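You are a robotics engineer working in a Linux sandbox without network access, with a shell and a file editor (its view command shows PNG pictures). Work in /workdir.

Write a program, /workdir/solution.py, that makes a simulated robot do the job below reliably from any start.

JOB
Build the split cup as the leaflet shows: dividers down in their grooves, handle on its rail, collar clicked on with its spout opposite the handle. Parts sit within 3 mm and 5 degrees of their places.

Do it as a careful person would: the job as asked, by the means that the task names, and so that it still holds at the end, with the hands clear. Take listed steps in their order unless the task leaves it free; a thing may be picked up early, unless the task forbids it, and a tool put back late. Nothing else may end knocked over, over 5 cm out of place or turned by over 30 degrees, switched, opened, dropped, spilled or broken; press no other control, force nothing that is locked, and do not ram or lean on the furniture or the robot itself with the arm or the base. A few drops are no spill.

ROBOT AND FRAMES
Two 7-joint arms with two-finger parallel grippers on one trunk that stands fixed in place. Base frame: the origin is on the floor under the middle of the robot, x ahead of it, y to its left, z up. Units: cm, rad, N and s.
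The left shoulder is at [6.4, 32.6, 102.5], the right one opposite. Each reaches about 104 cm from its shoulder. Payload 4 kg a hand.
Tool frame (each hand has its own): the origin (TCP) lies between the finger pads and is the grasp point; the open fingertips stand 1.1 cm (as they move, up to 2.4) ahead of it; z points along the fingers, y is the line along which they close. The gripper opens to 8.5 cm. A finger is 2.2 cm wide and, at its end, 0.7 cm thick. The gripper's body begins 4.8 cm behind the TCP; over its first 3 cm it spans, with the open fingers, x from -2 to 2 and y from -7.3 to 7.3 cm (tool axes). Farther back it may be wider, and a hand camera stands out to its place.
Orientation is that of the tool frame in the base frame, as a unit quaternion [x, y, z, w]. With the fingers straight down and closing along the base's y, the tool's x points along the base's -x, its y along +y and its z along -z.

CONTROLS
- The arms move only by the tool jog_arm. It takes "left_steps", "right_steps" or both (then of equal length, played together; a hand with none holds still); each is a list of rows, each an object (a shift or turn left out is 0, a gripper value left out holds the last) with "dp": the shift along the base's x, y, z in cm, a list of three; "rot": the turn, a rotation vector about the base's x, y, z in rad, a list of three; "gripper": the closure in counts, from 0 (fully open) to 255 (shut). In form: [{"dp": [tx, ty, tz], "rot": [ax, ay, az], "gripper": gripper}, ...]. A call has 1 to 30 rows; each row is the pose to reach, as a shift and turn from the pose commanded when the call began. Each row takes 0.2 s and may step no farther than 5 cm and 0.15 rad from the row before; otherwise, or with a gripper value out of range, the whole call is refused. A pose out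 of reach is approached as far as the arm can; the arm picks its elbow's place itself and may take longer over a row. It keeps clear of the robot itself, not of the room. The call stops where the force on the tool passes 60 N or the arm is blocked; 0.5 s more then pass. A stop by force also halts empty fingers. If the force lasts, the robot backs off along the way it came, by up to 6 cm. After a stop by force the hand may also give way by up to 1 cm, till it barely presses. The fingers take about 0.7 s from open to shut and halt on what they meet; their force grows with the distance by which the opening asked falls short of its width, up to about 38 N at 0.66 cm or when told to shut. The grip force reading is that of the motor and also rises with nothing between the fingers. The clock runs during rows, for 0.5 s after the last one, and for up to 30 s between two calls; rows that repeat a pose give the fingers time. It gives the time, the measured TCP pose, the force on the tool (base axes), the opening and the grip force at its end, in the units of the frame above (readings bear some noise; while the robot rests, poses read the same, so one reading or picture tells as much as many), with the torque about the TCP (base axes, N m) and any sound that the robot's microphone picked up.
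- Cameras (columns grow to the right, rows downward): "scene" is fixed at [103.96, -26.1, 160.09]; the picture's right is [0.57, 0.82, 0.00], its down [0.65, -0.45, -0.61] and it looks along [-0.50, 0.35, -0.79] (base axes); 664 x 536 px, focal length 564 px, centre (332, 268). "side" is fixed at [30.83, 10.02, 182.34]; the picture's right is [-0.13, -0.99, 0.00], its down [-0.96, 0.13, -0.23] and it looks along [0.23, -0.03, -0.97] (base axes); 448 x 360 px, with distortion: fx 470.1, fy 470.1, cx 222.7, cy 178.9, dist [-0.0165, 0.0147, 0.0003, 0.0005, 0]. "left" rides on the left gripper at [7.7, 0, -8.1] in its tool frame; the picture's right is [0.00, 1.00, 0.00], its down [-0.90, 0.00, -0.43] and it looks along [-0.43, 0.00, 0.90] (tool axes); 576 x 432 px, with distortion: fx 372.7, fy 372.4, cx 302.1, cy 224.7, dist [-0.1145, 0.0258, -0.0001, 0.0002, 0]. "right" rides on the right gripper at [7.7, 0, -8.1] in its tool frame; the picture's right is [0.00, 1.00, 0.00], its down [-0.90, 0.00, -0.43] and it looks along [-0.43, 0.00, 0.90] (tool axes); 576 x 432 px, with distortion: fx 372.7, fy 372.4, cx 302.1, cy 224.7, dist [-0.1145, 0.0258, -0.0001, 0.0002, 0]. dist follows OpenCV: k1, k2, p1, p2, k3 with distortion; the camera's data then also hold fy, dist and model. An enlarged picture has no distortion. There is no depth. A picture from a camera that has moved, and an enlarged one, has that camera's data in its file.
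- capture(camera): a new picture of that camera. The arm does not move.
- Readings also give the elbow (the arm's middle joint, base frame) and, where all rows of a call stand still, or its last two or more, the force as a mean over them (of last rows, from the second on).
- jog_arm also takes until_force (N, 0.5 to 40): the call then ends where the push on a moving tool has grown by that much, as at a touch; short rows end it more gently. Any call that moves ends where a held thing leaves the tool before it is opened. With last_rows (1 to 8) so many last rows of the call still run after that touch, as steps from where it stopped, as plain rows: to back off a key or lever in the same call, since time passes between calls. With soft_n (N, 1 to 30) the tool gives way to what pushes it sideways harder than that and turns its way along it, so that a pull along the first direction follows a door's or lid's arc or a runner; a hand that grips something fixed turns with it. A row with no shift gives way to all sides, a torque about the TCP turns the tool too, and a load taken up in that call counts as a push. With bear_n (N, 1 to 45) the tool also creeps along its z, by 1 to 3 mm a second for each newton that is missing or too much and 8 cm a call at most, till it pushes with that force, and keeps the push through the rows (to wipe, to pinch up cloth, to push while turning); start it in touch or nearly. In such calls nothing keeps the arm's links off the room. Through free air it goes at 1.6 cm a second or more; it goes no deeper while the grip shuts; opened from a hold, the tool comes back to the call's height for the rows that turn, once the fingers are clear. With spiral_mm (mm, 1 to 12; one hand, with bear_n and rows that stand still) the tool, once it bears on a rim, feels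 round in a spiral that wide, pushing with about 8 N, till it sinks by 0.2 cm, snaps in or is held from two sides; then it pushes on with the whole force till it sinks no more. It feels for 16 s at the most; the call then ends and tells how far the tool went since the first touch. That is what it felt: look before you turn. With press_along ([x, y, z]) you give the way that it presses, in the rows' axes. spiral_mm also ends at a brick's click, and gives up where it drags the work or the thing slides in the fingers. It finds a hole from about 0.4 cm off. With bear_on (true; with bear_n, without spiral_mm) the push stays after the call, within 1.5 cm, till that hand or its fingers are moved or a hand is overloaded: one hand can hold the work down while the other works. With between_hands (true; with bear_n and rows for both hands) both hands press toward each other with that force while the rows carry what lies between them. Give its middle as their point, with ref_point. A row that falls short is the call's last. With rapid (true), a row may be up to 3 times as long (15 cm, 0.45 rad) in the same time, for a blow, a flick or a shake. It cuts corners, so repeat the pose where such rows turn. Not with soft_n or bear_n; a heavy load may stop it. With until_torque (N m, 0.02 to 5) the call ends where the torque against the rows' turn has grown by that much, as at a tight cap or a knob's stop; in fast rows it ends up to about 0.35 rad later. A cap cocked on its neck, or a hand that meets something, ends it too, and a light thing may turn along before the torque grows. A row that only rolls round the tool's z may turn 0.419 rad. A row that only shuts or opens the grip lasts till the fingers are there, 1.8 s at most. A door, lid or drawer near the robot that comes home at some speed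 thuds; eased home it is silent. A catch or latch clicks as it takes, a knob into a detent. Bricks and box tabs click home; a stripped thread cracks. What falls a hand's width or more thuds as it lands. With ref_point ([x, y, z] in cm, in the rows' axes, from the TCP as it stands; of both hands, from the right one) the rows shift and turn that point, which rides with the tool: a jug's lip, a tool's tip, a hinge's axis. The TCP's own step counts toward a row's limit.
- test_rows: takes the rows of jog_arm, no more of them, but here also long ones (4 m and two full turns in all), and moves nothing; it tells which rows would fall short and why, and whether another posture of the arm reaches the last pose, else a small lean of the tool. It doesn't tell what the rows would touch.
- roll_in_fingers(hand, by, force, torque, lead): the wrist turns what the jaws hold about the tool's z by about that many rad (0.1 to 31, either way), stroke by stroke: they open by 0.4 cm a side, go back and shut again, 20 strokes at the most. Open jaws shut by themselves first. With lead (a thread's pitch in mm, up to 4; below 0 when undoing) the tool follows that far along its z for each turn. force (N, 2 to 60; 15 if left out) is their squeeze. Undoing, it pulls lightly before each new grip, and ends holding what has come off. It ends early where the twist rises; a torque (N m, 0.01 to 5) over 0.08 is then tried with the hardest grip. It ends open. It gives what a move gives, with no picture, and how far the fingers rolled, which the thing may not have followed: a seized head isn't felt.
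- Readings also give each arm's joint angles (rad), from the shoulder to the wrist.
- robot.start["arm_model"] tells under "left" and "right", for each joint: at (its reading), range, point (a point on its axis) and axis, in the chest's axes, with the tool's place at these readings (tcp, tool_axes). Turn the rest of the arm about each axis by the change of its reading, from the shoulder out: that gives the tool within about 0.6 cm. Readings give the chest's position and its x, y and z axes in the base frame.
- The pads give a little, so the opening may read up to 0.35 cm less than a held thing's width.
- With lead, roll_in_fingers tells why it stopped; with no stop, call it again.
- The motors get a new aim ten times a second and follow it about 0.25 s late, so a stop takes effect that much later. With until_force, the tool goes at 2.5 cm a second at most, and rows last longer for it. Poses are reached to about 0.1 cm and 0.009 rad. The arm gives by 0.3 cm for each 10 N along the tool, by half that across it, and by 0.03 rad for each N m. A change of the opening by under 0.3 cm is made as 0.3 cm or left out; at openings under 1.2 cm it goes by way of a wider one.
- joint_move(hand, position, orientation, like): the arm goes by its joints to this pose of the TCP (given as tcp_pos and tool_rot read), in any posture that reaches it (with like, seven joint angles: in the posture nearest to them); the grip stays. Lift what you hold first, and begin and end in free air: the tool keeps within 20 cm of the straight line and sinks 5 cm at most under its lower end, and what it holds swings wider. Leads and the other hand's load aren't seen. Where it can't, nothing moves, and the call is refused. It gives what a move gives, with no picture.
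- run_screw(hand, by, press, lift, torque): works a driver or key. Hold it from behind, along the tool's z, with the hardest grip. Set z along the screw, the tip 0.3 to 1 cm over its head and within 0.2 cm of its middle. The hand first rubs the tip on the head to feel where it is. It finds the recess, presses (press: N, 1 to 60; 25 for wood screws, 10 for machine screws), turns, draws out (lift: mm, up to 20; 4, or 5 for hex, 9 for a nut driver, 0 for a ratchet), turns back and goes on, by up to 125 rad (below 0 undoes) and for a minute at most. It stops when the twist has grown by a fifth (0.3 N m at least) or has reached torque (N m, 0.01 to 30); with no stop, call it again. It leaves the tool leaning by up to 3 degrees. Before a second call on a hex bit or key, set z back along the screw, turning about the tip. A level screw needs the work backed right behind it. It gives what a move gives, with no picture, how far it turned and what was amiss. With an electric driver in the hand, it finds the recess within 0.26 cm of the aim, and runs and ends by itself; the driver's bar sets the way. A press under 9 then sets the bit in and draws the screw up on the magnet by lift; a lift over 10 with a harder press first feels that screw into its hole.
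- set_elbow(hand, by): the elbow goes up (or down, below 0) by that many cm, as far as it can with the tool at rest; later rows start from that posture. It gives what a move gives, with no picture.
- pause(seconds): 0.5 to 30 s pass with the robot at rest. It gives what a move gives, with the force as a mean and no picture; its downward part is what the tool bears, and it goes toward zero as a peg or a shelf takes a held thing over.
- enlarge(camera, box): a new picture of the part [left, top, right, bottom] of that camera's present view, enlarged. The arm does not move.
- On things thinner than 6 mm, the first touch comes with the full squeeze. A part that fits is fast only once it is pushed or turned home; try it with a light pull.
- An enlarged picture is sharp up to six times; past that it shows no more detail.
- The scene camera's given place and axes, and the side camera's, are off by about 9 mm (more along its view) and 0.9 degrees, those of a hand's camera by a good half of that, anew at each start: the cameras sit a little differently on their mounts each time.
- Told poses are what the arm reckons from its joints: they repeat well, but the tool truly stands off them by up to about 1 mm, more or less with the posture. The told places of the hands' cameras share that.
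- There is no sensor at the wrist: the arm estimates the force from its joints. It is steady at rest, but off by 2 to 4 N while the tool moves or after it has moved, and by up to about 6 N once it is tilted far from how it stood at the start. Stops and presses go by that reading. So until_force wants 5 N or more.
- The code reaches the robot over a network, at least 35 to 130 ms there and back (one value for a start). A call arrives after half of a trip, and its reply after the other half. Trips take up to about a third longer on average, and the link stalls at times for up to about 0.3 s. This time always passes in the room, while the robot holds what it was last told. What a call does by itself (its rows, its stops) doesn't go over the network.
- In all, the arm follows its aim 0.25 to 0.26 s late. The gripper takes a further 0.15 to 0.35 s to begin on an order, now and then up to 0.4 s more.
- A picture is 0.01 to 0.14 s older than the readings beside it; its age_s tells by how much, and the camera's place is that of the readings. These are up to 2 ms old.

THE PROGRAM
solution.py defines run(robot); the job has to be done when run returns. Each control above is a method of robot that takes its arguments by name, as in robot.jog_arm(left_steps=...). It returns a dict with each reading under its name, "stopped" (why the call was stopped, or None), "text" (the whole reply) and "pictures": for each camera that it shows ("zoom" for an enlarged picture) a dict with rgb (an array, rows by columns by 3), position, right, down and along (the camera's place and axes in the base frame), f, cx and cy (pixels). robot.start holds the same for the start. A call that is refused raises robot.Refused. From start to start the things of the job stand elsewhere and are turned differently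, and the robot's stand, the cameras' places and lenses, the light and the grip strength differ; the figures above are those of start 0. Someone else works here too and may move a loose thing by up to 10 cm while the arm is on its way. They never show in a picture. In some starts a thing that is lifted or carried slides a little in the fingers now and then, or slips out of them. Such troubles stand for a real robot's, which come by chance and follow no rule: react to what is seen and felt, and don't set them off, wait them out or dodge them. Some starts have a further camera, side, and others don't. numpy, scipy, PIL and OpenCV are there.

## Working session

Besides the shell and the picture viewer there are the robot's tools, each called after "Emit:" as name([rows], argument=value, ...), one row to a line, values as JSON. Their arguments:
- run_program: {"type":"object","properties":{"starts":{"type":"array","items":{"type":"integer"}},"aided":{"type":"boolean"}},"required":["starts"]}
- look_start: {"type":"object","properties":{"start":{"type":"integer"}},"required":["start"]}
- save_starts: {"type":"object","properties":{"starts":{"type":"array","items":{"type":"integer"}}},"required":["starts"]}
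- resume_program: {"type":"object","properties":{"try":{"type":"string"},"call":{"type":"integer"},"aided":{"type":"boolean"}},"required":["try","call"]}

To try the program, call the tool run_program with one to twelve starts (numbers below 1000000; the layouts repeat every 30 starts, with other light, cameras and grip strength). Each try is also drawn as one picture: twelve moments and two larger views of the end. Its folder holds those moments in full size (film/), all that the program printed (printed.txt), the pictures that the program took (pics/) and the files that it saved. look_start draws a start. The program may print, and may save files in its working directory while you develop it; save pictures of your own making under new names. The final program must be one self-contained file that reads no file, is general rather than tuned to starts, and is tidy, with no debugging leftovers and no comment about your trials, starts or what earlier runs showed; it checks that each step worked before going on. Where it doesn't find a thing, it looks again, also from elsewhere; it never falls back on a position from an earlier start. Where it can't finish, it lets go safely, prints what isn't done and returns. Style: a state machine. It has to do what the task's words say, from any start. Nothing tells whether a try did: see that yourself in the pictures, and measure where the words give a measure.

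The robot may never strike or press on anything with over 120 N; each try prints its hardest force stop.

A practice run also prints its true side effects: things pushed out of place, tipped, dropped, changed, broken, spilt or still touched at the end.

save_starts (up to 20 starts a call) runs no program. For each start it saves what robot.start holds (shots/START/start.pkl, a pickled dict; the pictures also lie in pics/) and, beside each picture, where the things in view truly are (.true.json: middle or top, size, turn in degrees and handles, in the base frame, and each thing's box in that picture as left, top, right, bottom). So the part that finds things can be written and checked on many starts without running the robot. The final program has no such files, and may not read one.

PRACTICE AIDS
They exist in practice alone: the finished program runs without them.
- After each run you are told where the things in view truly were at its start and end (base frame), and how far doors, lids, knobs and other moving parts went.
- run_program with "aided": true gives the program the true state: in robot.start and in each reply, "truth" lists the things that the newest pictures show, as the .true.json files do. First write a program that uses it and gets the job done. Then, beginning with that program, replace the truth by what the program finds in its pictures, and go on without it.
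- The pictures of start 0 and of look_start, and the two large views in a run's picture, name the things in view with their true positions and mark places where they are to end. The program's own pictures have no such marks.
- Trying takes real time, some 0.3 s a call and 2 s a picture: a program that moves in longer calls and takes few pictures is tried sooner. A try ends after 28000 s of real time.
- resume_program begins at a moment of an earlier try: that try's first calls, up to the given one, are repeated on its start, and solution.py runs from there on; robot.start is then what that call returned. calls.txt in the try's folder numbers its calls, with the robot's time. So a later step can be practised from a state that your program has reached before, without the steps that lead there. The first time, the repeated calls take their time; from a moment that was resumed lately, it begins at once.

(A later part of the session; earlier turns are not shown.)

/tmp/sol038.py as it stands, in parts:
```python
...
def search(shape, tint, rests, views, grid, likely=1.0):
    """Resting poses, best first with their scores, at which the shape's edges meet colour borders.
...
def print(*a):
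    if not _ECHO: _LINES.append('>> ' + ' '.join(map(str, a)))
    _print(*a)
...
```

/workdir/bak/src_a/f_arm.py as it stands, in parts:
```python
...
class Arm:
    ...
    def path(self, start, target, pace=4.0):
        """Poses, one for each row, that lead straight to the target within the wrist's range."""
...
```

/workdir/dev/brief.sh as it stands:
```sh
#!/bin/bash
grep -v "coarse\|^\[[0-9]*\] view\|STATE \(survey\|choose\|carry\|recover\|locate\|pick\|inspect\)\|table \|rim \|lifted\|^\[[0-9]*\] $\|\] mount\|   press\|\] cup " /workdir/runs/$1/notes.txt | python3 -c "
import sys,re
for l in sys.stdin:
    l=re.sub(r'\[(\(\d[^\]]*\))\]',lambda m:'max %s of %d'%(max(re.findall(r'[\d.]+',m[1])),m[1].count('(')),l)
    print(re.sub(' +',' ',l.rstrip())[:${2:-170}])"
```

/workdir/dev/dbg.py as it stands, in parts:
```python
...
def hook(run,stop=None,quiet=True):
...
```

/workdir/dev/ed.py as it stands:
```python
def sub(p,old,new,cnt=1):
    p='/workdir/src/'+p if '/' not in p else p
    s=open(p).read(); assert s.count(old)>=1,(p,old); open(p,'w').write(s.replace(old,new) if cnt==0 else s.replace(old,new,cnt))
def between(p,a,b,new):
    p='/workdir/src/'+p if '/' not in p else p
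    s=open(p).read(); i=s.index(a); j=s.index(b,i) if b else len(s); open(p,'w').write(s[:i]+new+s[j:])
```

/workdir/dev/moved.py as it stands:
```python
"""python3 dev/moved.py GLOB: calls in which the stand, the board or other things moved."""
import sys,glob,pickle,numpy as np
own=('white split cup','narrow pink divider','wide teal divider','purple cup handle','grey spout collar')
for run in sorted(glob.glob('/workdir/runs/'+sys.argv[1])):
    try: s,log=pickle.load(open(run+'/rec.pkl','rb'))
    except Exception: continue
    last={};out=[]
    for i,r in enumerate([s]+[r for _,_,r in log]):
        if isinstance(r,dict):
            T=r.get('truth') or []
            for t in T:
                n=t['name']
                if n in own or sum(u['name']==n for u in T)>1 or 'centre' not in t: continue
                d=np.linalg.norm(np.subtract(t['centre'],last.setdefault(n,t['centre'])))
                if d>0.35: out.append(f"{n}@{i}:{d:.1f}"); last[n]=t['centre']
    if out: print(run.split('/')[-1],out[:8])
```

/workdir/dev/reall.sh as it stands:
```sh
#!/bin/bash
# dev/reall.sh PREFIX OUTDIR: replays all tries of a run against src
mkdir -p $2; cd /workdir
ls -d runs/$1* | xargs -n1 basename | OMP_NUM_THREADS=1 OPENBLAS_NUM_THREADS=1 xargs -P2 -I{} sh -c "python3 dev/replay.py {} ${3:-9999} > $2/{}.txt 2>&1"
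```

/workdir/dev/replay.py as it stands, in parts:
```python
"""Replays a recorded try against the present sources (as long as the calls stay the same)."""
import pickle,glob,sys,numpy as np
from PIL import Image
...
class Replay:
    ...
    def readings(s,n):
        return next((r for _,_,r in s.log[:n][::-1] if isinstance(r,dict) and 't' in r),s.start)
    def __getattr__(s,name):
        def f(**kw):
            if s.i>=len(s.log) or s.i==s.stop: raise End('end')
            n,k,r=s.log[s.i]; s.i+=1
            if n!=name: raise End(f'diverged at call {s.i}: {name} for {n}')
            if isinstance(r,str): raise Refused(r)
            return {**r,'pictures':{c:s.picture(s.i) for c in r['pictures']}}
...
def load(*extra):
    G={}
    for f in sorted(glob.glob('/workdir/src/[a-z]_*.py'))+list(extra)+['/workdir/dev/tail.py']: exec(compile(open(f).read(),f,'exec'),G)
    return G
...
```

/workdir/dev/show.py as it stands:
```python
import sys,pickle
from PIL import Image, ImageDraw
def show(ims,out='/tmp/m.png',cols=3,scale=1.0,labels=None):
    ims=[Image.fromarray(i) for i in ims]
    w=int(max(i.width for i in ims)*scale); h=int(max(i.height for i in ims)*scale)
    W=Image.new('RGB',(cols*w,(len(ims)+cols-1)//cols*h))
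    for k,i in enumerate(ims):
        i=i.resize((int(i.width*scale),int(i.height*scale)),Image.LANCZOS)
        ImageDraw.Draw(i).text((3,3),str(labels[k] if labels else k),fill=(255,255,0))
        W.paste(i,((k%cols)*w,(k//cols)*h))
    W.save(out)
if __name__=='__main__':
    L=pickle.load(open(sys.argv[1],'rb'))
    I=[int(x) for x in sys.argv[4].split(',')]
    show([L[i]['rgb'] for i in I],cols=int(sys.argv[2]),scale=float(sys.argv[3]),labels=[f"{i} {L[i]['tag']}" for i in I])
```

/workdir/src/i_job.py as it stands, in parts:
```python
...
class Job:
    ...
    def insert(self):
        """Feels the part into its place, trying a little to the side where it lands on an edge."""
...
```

```bash
cd /workdir && time dev/reall.sh 038_ /tmp/r1 360; cat > dev/cmpyaw.py <<'E'
import glob,re,sys,numpy as np,os
def read(f):
    R={}
    for l in open(f):
        m=re.match(r'\[(\d+)\] (cup|mount|check|loose|inspect|held|before grasp)\b(.*)<off \[(.*?)\] ([-\d.]+)',l)
        if m:
            ag=re.findall(r'\] ([\d.]+) \[',m[3])[:1] if m[2]=='mount' else re.findall(r'(\d\.\d+)',m[3].split(']')[0] if m[2]=='loose' else m[3])
            ag=max(map(float,ag)) if m[2]=='loose' else float(ag[0])
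            R[(int(m[1]),m[2])]=(float(m[5]),np.array(list(map(float,m[4].split()))),ag)
    return R
S={}
for f in sorted(glob.glob(sys.argv[1]+'/*.txt')):
    run=os.path.basename(f)[:-4]; A=read(f'/workdir/runs/{run}/notes.txt'); B=read(f)
    ks=[k for k in A if k in B]
    print(run,open(f).read().strip().split('\n')[-1][:50],[(k[0],A[k][0],B[k][0]) for k in ks if k[1] in('cup','mount') and abs(A[k][0]-B[k][0])>0.45])
    for k in ks: S.setdefault(k[1],[]).append((A[k],B[k]))
for k,v in S.items():
    print(k,len(v),*['| yaw mean %.2f med %.2f p90 %.2f pos med %.3f ag med %.2f p10 %.2f'%(np.mean([x[i][0] for x in v]),np.median([abs(x[i][0]) for x in v]),np.percentile([abs(x[i][0]) for x in v],90),np.median([np.linalg.norm(x[i][1]) for x in v]),np.median([x[i][2] for x in v]),np.percentile([x[i][2] for x in v],10)) for i in (0,1)])
E
python3 dev/cmpyaw.py /tmp/r1
```

```text
038_start34 diverged at call 34: jog_arm for enlarge []
038_start36 diverged at call 35: jog_arm for enlarge []
038_start37 diverged at call 34: jog_arm for enlarge []
038_start38 diverged at call 34: jog_arm for enlarge []
038_start39 diverged at call 31: jog_arm for enlarge []
038_start40 diverged at call 31: jog_arm for enlarge []
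038_start41 diverged at call 35: test_rows for enlarge []
038_start43 diverged at call 31: jog_arm for enlarge []
038_start44 diverged at call 34: jog_arm for enlarge []
038_start45 diverged at call 40: jog_arm for enlarge []
038_start46 diverged at call 34: jog_arm for enlarge []
038_start47 diverged at call 34: jog_arm for enlarge []
real	0m23.847s
user	0m45.628s
sys	0m1.244s
```

```bash
cd /workdir && python3 - <<'E'
import sys; sys.path.insert(0,'/workdir/dev')
from ed import *
sub('/workdir/dev/replay.py','''            n,k,r=s.log[s.i]; s.i+=1
''','''            if s.log[s.i][0]!=name and os.environ.get('LOOSE'):
                if name=='jog_arm': return {**s.readings(s.i),'pictures':{}}
                if name=='test_rows': return {'text':'every row is in reach','pictures':{}}
                j=s.i
                while j<len(s.log)-1 and s.log[j][0]!=name: j+=1
                if j-s.i<=2: s.i=j
            n,k,r=s.log[s.i]; s.i+=1
''')
sub('/workdir/dev/replay.py','import pickle,','import os,pickle,')
E
cat > /tmp/oldoutline.py <<'E'
_G={}
import glob as _g
for _f in sorted(_g.glob('/workdir/bak/src_i/[a-g]_*.py')): exec(open(_f).read(),_G)
_mk=make_cup
def make_cup():
    c=_mk(); c.outline=_G['make_cup']().outline; return c
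E
sed -i 's|${3:-9999} >|${3:-9999} $4 >|' dev/reall.sh
time LOOSE=1 dev/reall.sh 038_ /tmp/r1 360 /tmp/oldoutline.py; python3 dev/cmpyaw.py /tmp/r1
```

```text
038_start34 end []
038_start36 cpu 41 []
038_start37 cpu 61 []
038_start38 cpu 40 []
038_start39 cpu 54 []
038_start40 cpu 87 []
038_start41 cpu 100 []
038_start43 cpu 27 []
038_start44 cpu 22 []
038_start45 end []
038_start46 cpu 33 []
038_start47 end []
mount 34 | yaw mean -0.12 med 0.20 p90 0.50 pos med 0.120 ag med 0.96 p10 0.92 | yaw mean -0.14 med 0.25 p90 0.50 pos med 0.119 ag med 0.92 p10 0.90
before grasp 44 | yaw mean -0.14 med 0.20 p90 0.57 pos med 0.131 ag med 0.96 p10 0.79 | yaw mean -0.14 med 0.20 p90 0.50 pos med 0.130 ag med 0.94 p10 0.79
loose 41 | yaw mean 10.08 med 0.30 p90 75.70 pos med 0.181 ag med 0.87 p10 0.36 | yaw mean 9.77 med 0.20 p90 70.80 pos med 0.181 ag med 0.87 p10 0.32
check 24 | yaw mean 9.49 med 0.45 p90 36.99 pos med 0.134 ag med 0.72 p10 0.00 | yaw mean 9.48 med 0.45 p90 36.99 pos med 0.125 ag med 0.89 p10 0.00
held 38 | yaw mean -0.15 med 0.30 p90 0.60 pos med 0.089 ag med 0.98 p10 0.87 | yaw mean -0.14 med 0.25 p90 0.63 pos med 0.088 ag med 0.97 p10 0.84
cup 51 | yaw mean -0.05 med 0.30 p90 0.50 pos med 0.088 ag med 0.87 p10 0.74 | yaw mean -0.07 med 0.20 p90 0.50 pos med 0.093 ag med 0.86 p10 0.75
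real	6m7.141s
user	11m0.269s
sys	0m2.238s
```

```bash
cd /workdir && for s in 38 44 43 46; do grep -n -B4 "setback" /tmp/r1/038_start$s.txt | head -24 | cut -c1-170; echo ----; done
```

```text
56-[109] STATE carry teal divider t 146.9
57-[109] STATE align teal divider t 146.9
58-[110] route [[7.1, 25.8, 16.7], [16.0, 15.2, 16.7], [16.0, 15.2, 16.7], [16.0, 15.2, 22.2], [7.9, 7.7, 22.2]]
59-[114] 
60:setback in align: the teal divider has slipped out of the fingers
--
85-[159] loose teal divider [(1.0), (1.0)] [68.92 13.63 76.42] yaw -118.8 tilt 87.5 <off [ 0.08 -0.13 -0.04] 0.2 true tilt 87>
86-[159] STATE pick teal divider t 207.4
87-[159] plan left 3.14 grasp t [2.43 1.56 3.95] r [89.75  7.85  7.85] goal [71.29  8.3  76.12] yaw 0.0 tilt 90.0
88-[162] 
89:setback in pick: the left arm did not get to [62. 15. 96.]
90-[162] STATE recover teal divider t 211.5
91-[165] 
92:setback in recover: the left arm did not get to [ 36.  46. 108.]
93-[165] STATE recover teal divider t 211.5
94-[168] 
95:setback in recover: the left arm did not get to [ 36.  46. 108.]
96-[168] STATE recover teal divider t 211.5
97-[171] 
98:setback in recover: the left arm did not get to [ 36.  46. 108.]
99-[171] STATE recover teal divider t 211.5
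100-[174] 
101:setback in recover: the left arm did not get to [ 36.  46. 108.]
102-[174] STATE recover teal divider t 211.5
----
47-[91] mount right t [-0.1  -0.42 -0.03] r [ 0.6  -0.14  0.64] 0.94 [52.03  6.09 75.93] yaw -115.1 tilt 0.0 <off [ 0.09 -0.13 -0.02] -0.1 true tilt 0>
48-[91] STATE choose cup t 118.5
49-[91] STATE locate teal divider t 118.5
50-[98] 
51:setback in locate: the left arm did not get to [45. 23. 96.]
52-[98] STATE recover teal divider t 136.2
53-[100] 
54:setback in recover: the left arm did not get to [ 36.  46. 108.]
55-[100] STATE recover teal divider t 136.2
56-[102] 
57:setback in recover: the left arm did not get to [ 36.  46. 108.]
58-[102] STATE recover teal divider t 136.2
59-[104] 
60:setback in recover: the left arm did not get to [ 36.  46. 108.]
61-[104] STATE recover teal divider t 136.2
62-[106] 
63:setback in recover: the left arm did not get to [ 36.  46. 108.]
64-[106] STATE recover teal divider t 136.2
65-[108] 
66:setback in recover: the left arm did not get to [ 36.  46. 108.]
67-[108] STATE recover teal divider t 136.2
68-[110] 
69:setback in recover: the left arm did not get to [ 36.  46. 108.]
70-[110] STATE recover teal divider t 136.2
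----
70-[137] lower 6.8 (-0.11, 0) False t [-0.3  -0.07  8.45] r [-0.42  0.06  0.31] [ 1.7 -1.5  1.1] [0.43 0.21 0.02]
71-[140] lower 6.8 (0, 0.25) False t [-0.3  -0.07  8.45] r [-0.42  0.06  0.31] [ 1.7 -1.5  1.1] [0.43 0.21 0.02]
72-[143] lower 6.8 (0, -0.25) False t [-0.3  -0.07  8.45] r [-0.42  0.06  0.31] [ 1.7 -1.5  1.1] [0.43 0.21 0.02]
73-[143] 
74:setback in insert: the teal divider did not enter
75-[143] STATE recover teal divider t 178.9
76-[146] 
77:setback in recover: the right arm did not get to [ 36. -46. 108.]
78-[146] STATE recover teal divider t 178.9
79-[149] 
80:setback in recover: the right arm did not get to [ 36. -46. 108.]
81-[149] STATE recover teal divider t 178.9
82-[152] 
83:setback in recover: the right arm did not get to [ 36. -46. 108.]
84-[152] STATE recover teal divider t 178.9
85-[155] 
86:setback in recover: the right arm did not get to [ 36. -46. 108.]
87-[155] STATE recover teal divider t 178.9
88-[158] 
89:setback in recover: the right arm did not get to [ 36. -46. 108.]
90-[158] STATE recover teal divider t 178.9
91-[161] 
92:setback in recover: the right arm did not get to [ 36. -46. 108.]
93-[161] STATE recover teal divider t 178.9
----
92-[191] loose pink divider [(0.85), (0.85)] [57.38 31.12 76.76] yaw -95.0 tilt 0.2 <off [ 0.16  0.12 -0.14] -0.0 true tilt 0>
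93-[191] STATE pick pink divider t 258.1
94-[191] plan left 0.45 grasp t [ 0.   0.  10.7] r [180.   0.   0.] goal [59.37 -1.08 76.32] yaw 66.3 tilt 0.0
95-[194] 
96:setback in pick: the left arm did not get to [57. 31. 91.]
97-[194] STATE recover pink divider t 265.5
98-[196] 
99:setback in recover: the left arm did not get to [ 36.  46. 108.]
100-[196] STATE recover pink divider t 267.9
101-[200] 
102:setback in recover: the left arm did not get to [ 36.  46. 108.]
103-[200] STATE recover pink divider t 267.9
104-[204] 
105:setback in recover: the left arm did not get to [ 36.  46. 108.]
106-[204] STATE recover pink divider t 267.9
107-[208] 
108:setback in recover: the left arm did not get to [ 36.  46. 108.]
109-[208] STATE recover pink divider t 267.9
110-[212] 
111:setback in recover: the left arm did not get to [ 36.  46. 108.]
112-[212] STATE recover pink divider t 267.9
113-[216] 
114:setback in recover: the left arm did not get to [ 36.  46. 108.]
115-[216] STATE recover pink divider t 267.9
----
```

```bash
cd /workdir && sed -i "s|glob.glob('/workdir/src/\[a-z\]_\*.py')|glob.glob(os.environ.get('SRC','/workdir/src')+'/[a-z]_*.py')|" dev/replay.py && cat > /tmp/d2.py <<'E'
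import sys,os,re; sys.path.insert(0,'/workdir/dev')
import dbg,replay,numpy as np,math
N=replay.load(); new=N['cup_shape']()
os.environ['SRC']='/workdir/bak/src_i'
run=sys.argv[1]
notes=open(f'/workdir/runs/{run}/notes.txt').read()
stop=int(re.search(r'\[(\d+)\] STATE check',notes)[1])+3
os.environ['LOOSE']='1'
G0=replay.load
def load(*a):
    G=G0('/workdir/dev/inject.py'); f0=G['fit']
    def fit(model,views,guess,spread,spans,*a,**k):
        if k.get('register') and len(model)==3:
            old=model[0].shape; T=G['_REC'].truth['white split cup'][0]; out=[]
            err=lambda fr:(math.degrees(G['heading_of'](fr[:3,0]))-T['yaw']+180)%360-180
            base=guess@G['spin'](z=-math.radians(err(guess)))
            keep=[v.blockers for v in views]
            for sh in (old,new):
                for v,b in zip(views,keep): v.blockers=[(sh if s is old else s,f) for s,f in b]
                m=[e._replace(shape=sh) for e in model]; o=[]
                for d in (-2,-1,0,1,2):
                    fr,_=f0(m,views,base@G['spin'](z=math.radians(d)),spread,(0.25,0.15))
                    fr,ag=f0(m,views,fr,spread,(0.15,0.1)); o.append(f'{err(fr):5.1f}')
                out.append(' '.join(o))
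            for v,b in zip(views,keep): v.blockers=b
            sys.stderr.write(f"{run} {G['_REC'].n} {' | '.join(out)}\n")
        return f0(model,views,guess,spread,spans,*a,**k)
    G['fit']=fit
    return G
dbg.load=load
dbg.hook(run,stop)
E
time (ls -d runs/038_* | xargs -n1 basename | OMP_NUM_THREADS=1 OPENBLAS_NUM_THREADS=1 xargs -P2 -n1 python3 /tmp/d2.py 2>&1 | sort)
```

```text
038_start34 225  -0.2  -0.2  -0.2  -0.2  -0.2 |  -0.2  -0.2  -0.2  -0.2  -0.1
038_start34 229  -0.2  -0.2  -0.2  -0.2  -0.2 |  -0.1  -0.1  -0.1  -0.1  -0.1
038_start34 237  -0.1  -0.1  -0.1  -0.1   3.0 |  -0.0  -0.0  -0.0  -0.0  -0.0
038_start36 166  -0.5  -0.5  -0.5  -0.5   3.7 |  -0.6  -0.6  -0.6  -0.6   3.4
038_start36 170  -0.5  -0.5  -0.5  -0.5   3.4 |  -0.6  -0.6  -0.6  -0.6   3.3
038_start36 178  -0.5  -0.5  -0.5  -0.5  -0.5 |  -0.5  -0.5  -0.5  -0.5  -0.5
038_start37 125   0.0   0.0   0.0   0.0   0.0 |   0.0   0.0   0.0   0.0   0.0
038_start37 129   0.0   0.0   0.0   0.0   0.0 |   0.0   0.0   0.0   0.0   0.0
038_start37 137  -0.3  -0.3  -0.3  -0.3  -0.3 |  -0.3  -0.3  -0.3  -0.3  -0.3
038_start38 274   0.2   0.3   0.3   3.6   3.6 |   0.4   0.5   0.5   0.5   1.7
038_start38 278   2.3   2.3   3.0   3.3   5.6 |   0.4   0.4   0.5   0.6   2.1
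038_start38 281   2.4   2.4   2.8   3.3   3.5 |   0.5   0.5   0.5   0.6   2.5
038_start38 284   1.7   1.9   2.3   3.1   5.4 |   0.5   0.5   0.5   0.7   1.1
038_start38 287   2.4   2.5   2.9   3.3   5.6 |   0.5   0.6   0.6   0.7   0.8
038_start38 299   0.6   0.6   0.7   0.7   0.7 |   0.5   0.5   0.5   0.5   0.5
038_start39 170  -0.4  -0.4  -0.4  -0.4   3.4 |  -0.4  -0.4  -0.4  -0.4   3.4
038_start39 174  -0.4  -0.4  -0.4  -0.4   3.4 |  -0.4  -0.5  -0.4  -0.5   3.4
038_start39 182  -0.1  -0.1  -0.1  -0.1  -0.1 |  -0.1  -0.1  -0.1  -0.1  -0.1
038_start40 236  -0.1  -0.1  -0.1  -0.1  -0.1 |  -0.1  -0.1  -0.1  -0.1  -0.1
038_start40 240  -0.1  -0.1  -0.1  -0.1  -0.1 |  -0.2  -0.2  -0.1  -0.1  -0.1
038_start40 243  -0.1  -0.1  -0.1  -0.1  -0.1 |  -0.2  -0.2  -0.2  -0.2  -0.2
038_start40 251   0.2   0.2   0.2   0.2   0.2 |   0.2   0.2   0.2   0.2   0.2
038_start41 123   0.1   0.1   0.1   0.1   4.0 |   0.1   0.1   0.1   0.1   0.1
038_start41 127   0.1   0.1   0.1   0.1   4.0 |   0.1   0.1   0.1   0.1   0.1
038_start41 135   0.3   0.3   0.3   0.3   0.3 |   0.3   0.3   0.3   0.3   0.3
038_start43 113  -0.3  -0.3  -0.3  -0.3   3.9 |  -0.2  -0.2  -0.2  -0.2   3.7
038_start43 117  -0.3  -0.3  -0.3  -0.3   3.8 |  -0.3  -0.3  -0.3  -0.3   3.8
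038_start43 120  -0.3  -0.3  -0.3  -0.3   3.8 |  -0.3  -0.3  -0.3  -0.2   3.7
038_start43 123  -0.4  -0.4  -0.4  -0.4   3.8 |  -0.3  -0.3  -0.3  -0.4   3.8
038_start43 131  -3.2   0.2   0.2   0.2   0.2 |  -0.9   0.1   0.2   0.2   0.2
038_start44 122   0.1   0.1   0.1   0.1   4.4 |   0.0   0.0   0.0   0.0   0.0
038_start44 126   0.0   0.0   0.0   0.0   4.2 |   0.0   0.0   0.0   0.0   0.0
038_start44 134   0.3   0.3   0.3   0.3   0.3 |   0.3   0.3   0.3   0.3   0.3
038_start45 179   0.3   0.5   0.5   0.5   0.5 |   0.3   0.3   0.3   0.3   0.3
038_start45 183  -2.0   0.5   0.4   0.4   0.4 |   0.3   0.3   0.4   0.3   0.4
038_start45 191  -0.1  -0.1  -0.1  -0.1  -0.1 |  -0.1  -0.1  -0.1  -0.1  -0.1
038_start46 124  -0.1  -0.1  -0.1  -0.1  -0.1 |  -0.1  -0.1  -0.1  -0.0  -0.0
038_start46 128  -0.1  -0.1  -0.1  -0.1  -0.1 |  -0.1  -0.1  -0.1  -0.1  -0.1
038_start46 136  -0.2  -0.2  -0.2  -0.2  -0.2 |  -0.2  -0.2  -0.2  -0.2  -0.2
038_start47 121  -3.5   0.4   0.4   0.4   0.4 |   0.2   0.4   0.4   0.4   0.4
038_start47 125  -3.5   0.3   0.3   0.3   0.3 |  -2.4   0.3   0.3   0.3   0.3
038_start47 133   0.4   0.4   0.4   0.4   0.4 |   0.4   0.4   0.4   0.4   0.4
end
end
end
end
end
end
end
end
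end
end
end
end
real	3m54.870s
user	7m20.600s
sys	0m2.491s
```

```bash
cd /workdir && python3 dev/moved.py '038_*' | cut -c1-220 | head -50; dev/brief.sh 038_start44 200 | tail -32
```

```text
038_start40 ['split cup leaflet@273:0.5']
[304] check handle 0.88 t [ 0.01 -0. -0.04] r [ 0. 0. -0.19] <off [ 0.13 -0.05 -0.06] -0.1 true tilt 1>
[313] loose collar max 0.91 of 2 [ 50.94 -24.61 76.69] yaw -92.0 tilt 9.0 <off [ 0.05 -0.07 -0.05] 0.0 true tilt 9>
[313] plan right 0.47 grasp t [-4.4 0. 2.99] r [-127.28 -127.28 -0. ] goal [52.34 5.84 83.81] yaw 66.1 tilt 0.0
[318] before grasp 0.88 t [ 0.02 -0.01 0.02] r [0.03 0.07 0.16] <off [ 0.04 -0.09 -0.04] 0.2 true tilt 9>
[321] gripped 0.84 41.7 [-0.8 -2.2 1.5] t [-0.11 0.07 0.01] r [-0.18 0.21 -0.27]
[322] STATE align collar t 454.5
[323] route [[5.9, -20.7, 9.6], [10.1, -20.7, 9.6], [11.7, -3.2, 9.6], [11.7, -3.2, 17.5], [5.5, 1.8, 17.5], [5.5, 1.8, 14.5]]
[324] INJECTED at [ 55.15 -24.73 81.89] yaw -91.4 tilt 8.9
>> setback in align: the collar has slipped out of the fingers
[366] loose collar max 0.15 of 6 [56.85 5.94 78.53] yaw -168.0 tilt 18.2 <off [ 1.75 31.92 1.63] -100.0 true tilt 12>
[366] inspect 1.0 [52.18 5.86 76.03] yaw -113.9 tilt 0.0
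[366] check collar 0.21 t [-0.05 0.03 0.15] r [-0. -0. -0.84] <off [-1.47 32.52 6.7 ] 133.0 true tilt 12>
[375] loose collar max 0.94 of 2 [ 53.71 -24.75 76.89] yaw -67.9 tilt 11.6 <off [ 0.07 -0.1 -0.1 ] 0.1 true tilt 12>
[375] plan right 0.68 grasp t [-4.4 0.28 3.15] r [122.05 122.05 -10.68] goal [52.17 5.87 83.87] yaw 65.9 tilt 0.0
[380] before grasp 0.92 t [ 0.01 -0.03 0.03] r [-0. 0.08 0.23] <off [ 0.04 -0.12 -0.08] 0.3 true tilt 12>
[383] gripped 0.89 42.0 [-0.8 -3.3 1.9] t [ 0. -0.08 0.05] r [ 0.17 -0.06 0.12]
[384] STATE align collar t 556.9
[385] route [[8.1, -21.3, 10.1], [12.3, -21.3, 10.1], [12.5, -2.6, 10.1], [12.5, -2.6, 17.7], [5.9, 2.0, 17.7], [5.9, 2.0, 14.7]]
[396] held 0.9 moved t [ 0.11 -0.07 0.41] r [-1.01 -3.67 -0.98] to seat t [0.13 0.12 4.58] r [-0.9 -3.55 -0.97] <off [ 0.08 -0.09 0.02] -0.1 true tilt 4> max 0.9 of 5
[400] held 0.93 moved t [-0.02 -0. -0.04] r [ 0.15 -0.06 0.08] to seat t [0.01 0.02 1.61] r [0.12 0.08 0.37] <off [ 0.11 -0.07 -0.07] -0.0 true tilt 0> max 0.93 of 3
[401] STATE insert collar t 585.6
[403] lower 0.45 (0, 0) False t [ 0.07 -0.03 0.5 ] r [ 0.22 0.07 -0.1 ] [-1.8 -2.8 5.4] [0.38 0.08 0.02]
[405] STATE check collar t 591.4
[407] check collar 0.79 t [-0.03 0.05 0.03] r [-0. 0. -0.69] <off [ 0.04 -0.12 0.02] 0.0 true tilt 0>
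[411] STATE press collar t 600.0
[411] press plan max 9.7 of 5 ['t [3.65 3.65 4.88] r [158.27 65.56 -25.07]', 't [-3.65 -3.65 4.88] r [-62.41 150.67 9.88]']
[433] ! jog_arm ['heard: snap']
[436] STATE check collar t 635.0
[438] check collar 0.96 t [0. 0. 0.] r [0. 0. 0.] <off [ 0.07 -0.12 -0.03] 0.1 true tilt 0>
[443] STATE finish collar t 644.1
>> the split cup is built
>> cpu 100
```

```bash
cd /workdir && grep -n -B12 "handle is not where" runs/038_start40/notes.txt | cut -c1-230; grep "coarse handle" runs/038_start40/notes.txt; echo; dev/brief.sh 038_start43 200 | grep -B10 -A22 "no clear way"; echo;  dev/brief.sh 038_start46 200 | sed -n '/INJECTED/,/setback in recover/p'
```

```text
215-[401] STATE insert pink divider t 579.2
216-[403] lower 6.8 (0, 0) False t [-0.02  0.02  6.84] r [-0.01 -0.21 -0.49] [-0.5  0.4  0. ] [-0.13 -0.01 -0.1 ]
217-[404] lower -0.3 (0, 0) False t [ 0.01  0.03 -0.01] r [-0.01 -0.21 -0.39] [-1.3  0.6  4.7] [ 0.07  0.03 -0.14]
218-[406] STATE check pink divider t 590.2
219-[408] cup 0.79 t [-0.04  0.52 -0.05] r [-0.   -0.    0.76] <off [-0.02 -0.12  0.01] -1.0 true tilt 0>
220-[408] check pink divider 0.68 t [-0.    0.09 -0.07] r [0.   0.   1.67] <off [ 0.11 -0.07 -0.11] 0.7 true tilt 0>
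221-[413] STATE choose pink divider t 596.1
222-[413] STATE locate handle t 596.1
223-[425] loose handle [(0.21), (0.21), (0.12), (0.09), (0.23), (0.2), (0.3), (0.25), (0.22), (0.23), (0.09), (0.29), (0.21), (0.2), (0.17), (0.22), (0.35), (0.17), (0.16), (0.18)] [71.58 -6.54 77.38] yaw 88.6 tilt 4.2 <off [23.44
224-[429] loose handle [(0.19), (0.32), (0.24), (0.26), (0.2), (0.26), (0.14), (0.14), (0.14), (0.1), (0.16), (0.16), (0.16), (0.11), (0.08), (0.15), (0.14), (0.21), (0.15), (0.22)] [71.32 -6.79 76.91] yaw 79.3 tilt 5.6 <off [23.7
225-[433] loose handle [(0.24), (0.26), (0.16), (0.18), (0.17), (0.19), (0.1), (0.26), (0.11), (0.21), (0.18), (0.23), (0.1), (0.09), (0.22), (0.22), (0.18), (0.14), (0.2), (0.23)] [71.29 -4.3  77.54] yaw -104.4 tilt 10.2 <off [22
226-[433] 
227:>> setback in locate: the handle is not where it was
[28] coarse handle 0.58 [ 50.38 -24.61  76.6 ] yaw -120.0 tilt 0.0 <off [ 1.57  0.2  -0.3 ] -6.0 true tilt 0>
[49] coarse handle 0.57 [ 49.13 -24.77  76.45] yaw -130.0 tilt 0.0 <off [ 0.1   0.2  -0.45] -16.0 true tilt 0>
[135] coarse handle 0.57 [71.46 -5.28 76.62] yaw 170.0 tilt 0.0 <off [21.88 21.2  -0.28] -76.0 true tilt 0>
[144] coarse handle 0.57 [71.46 -5.28 76.62] yaw 170.0 tilt 0.0 <off [21.88 21.2  -0.28] -76.0 true tilt 0>
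[196] coarse handle 0.58 [71.21 -6.03 76.62] yaw 140.0 tilt 0.0 <off [21.98 21.2  -0.28] -106.0 true tilt 0>
[205] coarse handle 0.58 [71.21 -6.03 76.62] yaw 140.0 tilt 0.0 <off [21.98 21.2  -0.28] -106.0 true tilt 0>
[459] coarse handle 0.61 [ 48.93 -24.99  76.62] yaw -110.0 tilt 0.0 <off [ 0.38 -0.3  -0.28] 4.0 true tilt 0>
[468] coarse handle 0.61 [ 48.93 -24.99  76.62] yaw -110.0 tilt 0.0 <off [ 0.38 -0.3  -0.28] 4.0 true tilt 0>

>> setback in align: the teal divider has slipped out of the fingers
[191] loose teal divider max 0.43 of 16 [64.86 11.18 82.88] yaw -169.4 tilt 89.4 <off [0.44 1.27 1.23] -56.4 true tilt 0>
[191] inspect 1.0 [61.58 5.42 75.98] yaw -112.8 tilt 0.0
[191] check teal divider 0.0 t [0. 0. 0.] r [-0. 0. -0.] <off [-1.65 0.78 -0.02] -0.1 true tilt 0>
[200] loose teal divider max 0.96 of 2 [62.59 17.77 76.89] yaw 3.6 tilt 47.0 <off [ 0.05 0.1 -0.1 ] -0.4 true tilt 47>
[200] plan left 7.25 grasp t [-0.01 0.13 5.2 ] r [ 54.34 77.6 -54.34] goal [62.85 16.02 79.86] yaw 0.0 tilt 45.0
[207] before grasp 0.92 t [-0.03 -0.01 0.03] r [0.14 0.06 0.12] <off [ 0.03 0.06 -0.09] -0.3 true tilt 47>
[210] pinch False t [-0.05 -0.07 1.25] r [ 0.24 0.07 -0.05] 8.52 [ 1.7 1.5 -0.5]
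[211] gripped 7.15 27.3 [2. 0. 2.2] t [-0.15 -0.01 1.24] r [-0.13 0.07 0.17]
[212] STATE hand_over teal divider t 330.3
>> setback in hand_over: no clear way for the left arm to [63. 12. 83.]
[213] route [[9.2, 13.3, 12.4], [9.2, 13.2, 12.5]]
[216] set down True t [ 0.1 -0. 0.12] r [ 0.16 -0.09 0.31] 7.2
[260] loose teal divider max 0.33 of 16 [64.95 11.02 82.87] yaw -144.7 tilt 89.2 <off [0.59 1.44 1.25] -31.7 true tilt 0>
[260] inspect 1.0 [61.53 5.08 75.97] yaw -113.1 tilt 0.0
[260] check teal divider 0.0 t [0. 0. 0.] r [-0. -0. 0.] <off [-1.6 0.74 -0.04] -0.1 true tilt 0>
[269] loose teal divider max 0.94 of 2 [62.88 17.93 76.89] yaw -2.0 tilt 52.2 <off [ 0.05 0.04 -0.06] 0.0 true tilt 52>
[269] plan left 7.77 grasp t [-0. 1.66 5.63] r [ 83.74 83.74 -58.63] goal [63.65 15.67 79.86] yaw -25.0 tilt 45.0
[274] before grasp 0.95 t [-0.01 0.04 0.09] r [-0.07 -0.1 -0.01] <off [ 0.03 -0. 0.02] -0.0 true tilt 52>
[277] pinch False t [-0.01 0.1 1.12] r [-0.06 0.06 0.21] 8.47 [-0.3 -1.3 0.4]
[278] gripped 8.04 39.5 [-0.2 -1.3 1.1] t [0. 0.1 1.07] r [-0.08 0.22 0.05]
[279] STATE hand_over teal divider t 459.4
[280] route [[8.3, 14.1, 13.2], [7.9, 12.7, 8.1]]
[282] held 1.0 moved t [-0.01 0.06 -0.04] r [0.5 0.85 0.72] to seat False <off [-0.04 -0.03 -0.04] 0.0 true tilt 45> max 1.0 of 3
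[282] plan right 1.18 grasp t [ 0.21 0. 10.68] r [179.32 -0. -15.69] goal [60.7 5.44 76.36] yaw -113.1 tilt 0.0
[286] before grasp 1.0 t [0.02 0.09 0.01] r [0.28 0.04 0.1 ] <off [ 0.01 -0.01 0.02] 0.1 true tilt 45>
[289] gripped 0.24 34.1 [-0.7 -0.5 1. ] t [-0.05 0.02 0.01] r [-0.2 0.09 -0.07]
[291] STATE align teal divider t 477.1
[297] route [[6.5, 8.7, 11.5], [6.5, 8.7, 26.0], [6.2, 5.2, 26.0], [6.2, 5.2, 22.2]]
[306] held 0.98 moved t [ 0.07 0.07 -0. ] r [ 0.08 0.18 -0.14] to seat t [-0.03 -0.02 11.15] r [ 0.23 -0.01 -0.14] <off [ 0.09 -0.09 -0.09] -0.3 true tilt 0> max 0.98 of 3
[310] held 0.99 moved t [-0.01 0.01 -0.04] r [0.05 0.02 0. ] to seat t [-0.02 0.03 8.56] r [ 0.28 0.01 -0.14] <off [ 0.04 -0.13 -0.09] -0.2 true tilt 0> max 0.99 of 3
[311] STATE insert teal divider t 517.4
[313] lower 6.8 (0, 0) False t [0.02 0.02 6.76] r [ 0.28 0.01 -0.14] [-0.1 -1.6 -0.4] [ 0.15 -0.04 0.05]

[203] INJECTED at [65.15 4.59 81.87] yaw -117.0 tilt 0.1
>> setback in align: the pink divider has slipped out of the fingers
[240] loose pink divider max 0.47 of 20 [59.3 -2.18 73.85] yaw -164.7 tilt 70.4 <off [-5.68 0.01 -0.47] -44.7 true tilt 90>
[240] inspect 1.0 [56.92 -0.12 75.9 ] yaw -113.6 tilt 0.0
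[240] check pink divider 0.0 t [0. 0. 0.] r [ 0. -0. 0.] <off [-7.4 -3.67 5.5 ] 6.3 true tilt 90>
[250] loose pink divider max 0.98 of 2 [62.22 5.26 75.89] yaw 60.0 tilt 89.8 <off [ 0.11 0.12 -0.19] 0.0 true tilt 90>
[250] plan left 0.8 grasp t [2.65 1.39 3.95] r [90. 0. 0.] goal [63.32 6.75 76.03] yaw 45.0 tilt 90.0
[257] before grasp 1.0 t [-0.17 0.16 -0.03] r [0.1 0.14 0.85] <off [ 0.01 0. -0.03] 0.2 true tilt 90>
[260] pinch True t [-0.04 0.04 0.37] r [-0.05 -0.35 0.16] 8.51 [-0.8 0.3 3. ]
[261] gripped 7.88 40.8 [-0.9 1.5 2.7] t [-0. 0.06 0.07] r [-0.01 -0.2 0.16]
[262] STATE set_down pink divider t 362.5
[263] route [[17.8, 5.4, 10.6], [19.0, 5.8, 6.6]]
[265] ! jog_arm ['heard: thud', 'stopped in row 3 (left hand): the held thing left the tool; the commanded pose is now the measured one']
>> setback in set_down: the pink divider has slipped out of the fingers
[302] loose pink divider max 0.45 of 20 [62.46 3.45 76.21] yaw -136.5 tilt 22.8 <off [-6.61 3.68 5. ] 0.5 true tilt 90>
[302] inspect 1.0 [56.95 -0.16 75.85] yaw -113.7 tilt 0.0
[302] check pink divider 0.0 t [0. 0. 0.] r [ 0. -0. 0.] <off [-8.27 -2.41 5.44] 23.2 true tilt 90>
[314] loose pink divider max 0.99 of 2 [64.15 5.1 75.99] yaw 43.2 tilt 90.0 <off [ 0.18 0.04 -0.11] 0.2 true tilt 90>
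[314] plan left 6.47 grasp t [-0. 1.82 5.2 ] r [ 69.28 69.28 -69.28] goal [67.47 3.12 78.8 ] yaw 0.0 tilt 45.0
[322] before grasp 1.0 t [-0.09 0.07 0.05] r [-0.11 -0.12 0.02] <off [ 0.14 -0.07 -0.03] 0.1 true tilt 90>
[325] pinch True t [0.04 0.04 0.32] r [-0.22 0.2 -0.22] 7.12 [-0.7 2.1 1.8]
[326] ! jog_arm ['stopped in row 3 (left hand): the held thing left the tool; the commanded pose is now the measured one']
[326] gripped 4.88 0.0 [-1.8 0.8 -0.5] t [-0.31 0.19 -0.43] r [-0.09 -0.36 0.04]
>> setback in pick: the fingers did not close on the pink divider
[367] loose pink divider max 0.44 of 20 [62.37 2.19 74.75] yaw -137.0 tilt 23.1 <off [-6.47 3. 3.53] 0.0 true tilt 90>
[367] inspect 1.0 [56.92 -0.2 75.87] yaw -113.8 tilt 0.0
[367] check pink divider 0.0 t [0. 0. 0.] r [ 0. -0. 0.] <off [-8.09 -1.95 5.46] 23.1 true tilt 90>
[379] loose pink divider max 0.99 of 2 [63.92 4.65 76.02] yaw 42.9 tilt 90.0 <off [ 0.12 0.06 -0.08] -0.1 true tilt 90>
[379] plan left 7.94 grasp t [-0. 1.82 5.2 ] r [ 69.28 69.28 -69.28] goal [67.47 3.12 78.8 ] yaw 0.0 tilt 45.0
[387] before grasp 1.0 t [-0.03 -0.11 -0.05] r [ 0.01 -0.02 0.13] <off [ 0.06 0.07 -0.19] -0.2 true tilt 90>
[390] pinch True t [-0.02 0.08 0.16] r [-0.26 -0.07 -0.03] 7.12 [-1. 1.8 2.9]
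[391] gripped 6.19 41.1 [-1.1 1.6 3.7] t [-0.1 -0.05 -0.14] r [-0.2 -0.22 -0.03]
[392] STATE hand_over pink divider t 572.1
[393] route [[18.0, 0.9, 6.9], [18.0, 0.8, 8.0]]
[395] held 1.0 moved t [-0.02 0.08 0.07] r [ 0.22 -0.03 0.16] to seat False <off [ 0.08 -0.13 -0.07] -0.1 true tilt 45> max 1.0 of 3
[395] plan right 0.42 grasp t [ 0. 0. 10.7] r [180. 0. 0.] goal [59.31 -1.25 76.26] yaw 66.1 tilt 0.0
[398] ! jog_arm ['stopped in row 7 (left hand): the held thing left the tool; the commanded pose is now the measured one']
>> setback in pick: the right arm did not get to [67. -7. 89.]
[403] route [[18.0, 0.8, 8.0], [18.0, 0.8, 11.0], [17.9, 0.8, 11.0], [17.9, 0.8, 7.1]]
>> setback in recover: the pink divider has slipped out of the fingers
```

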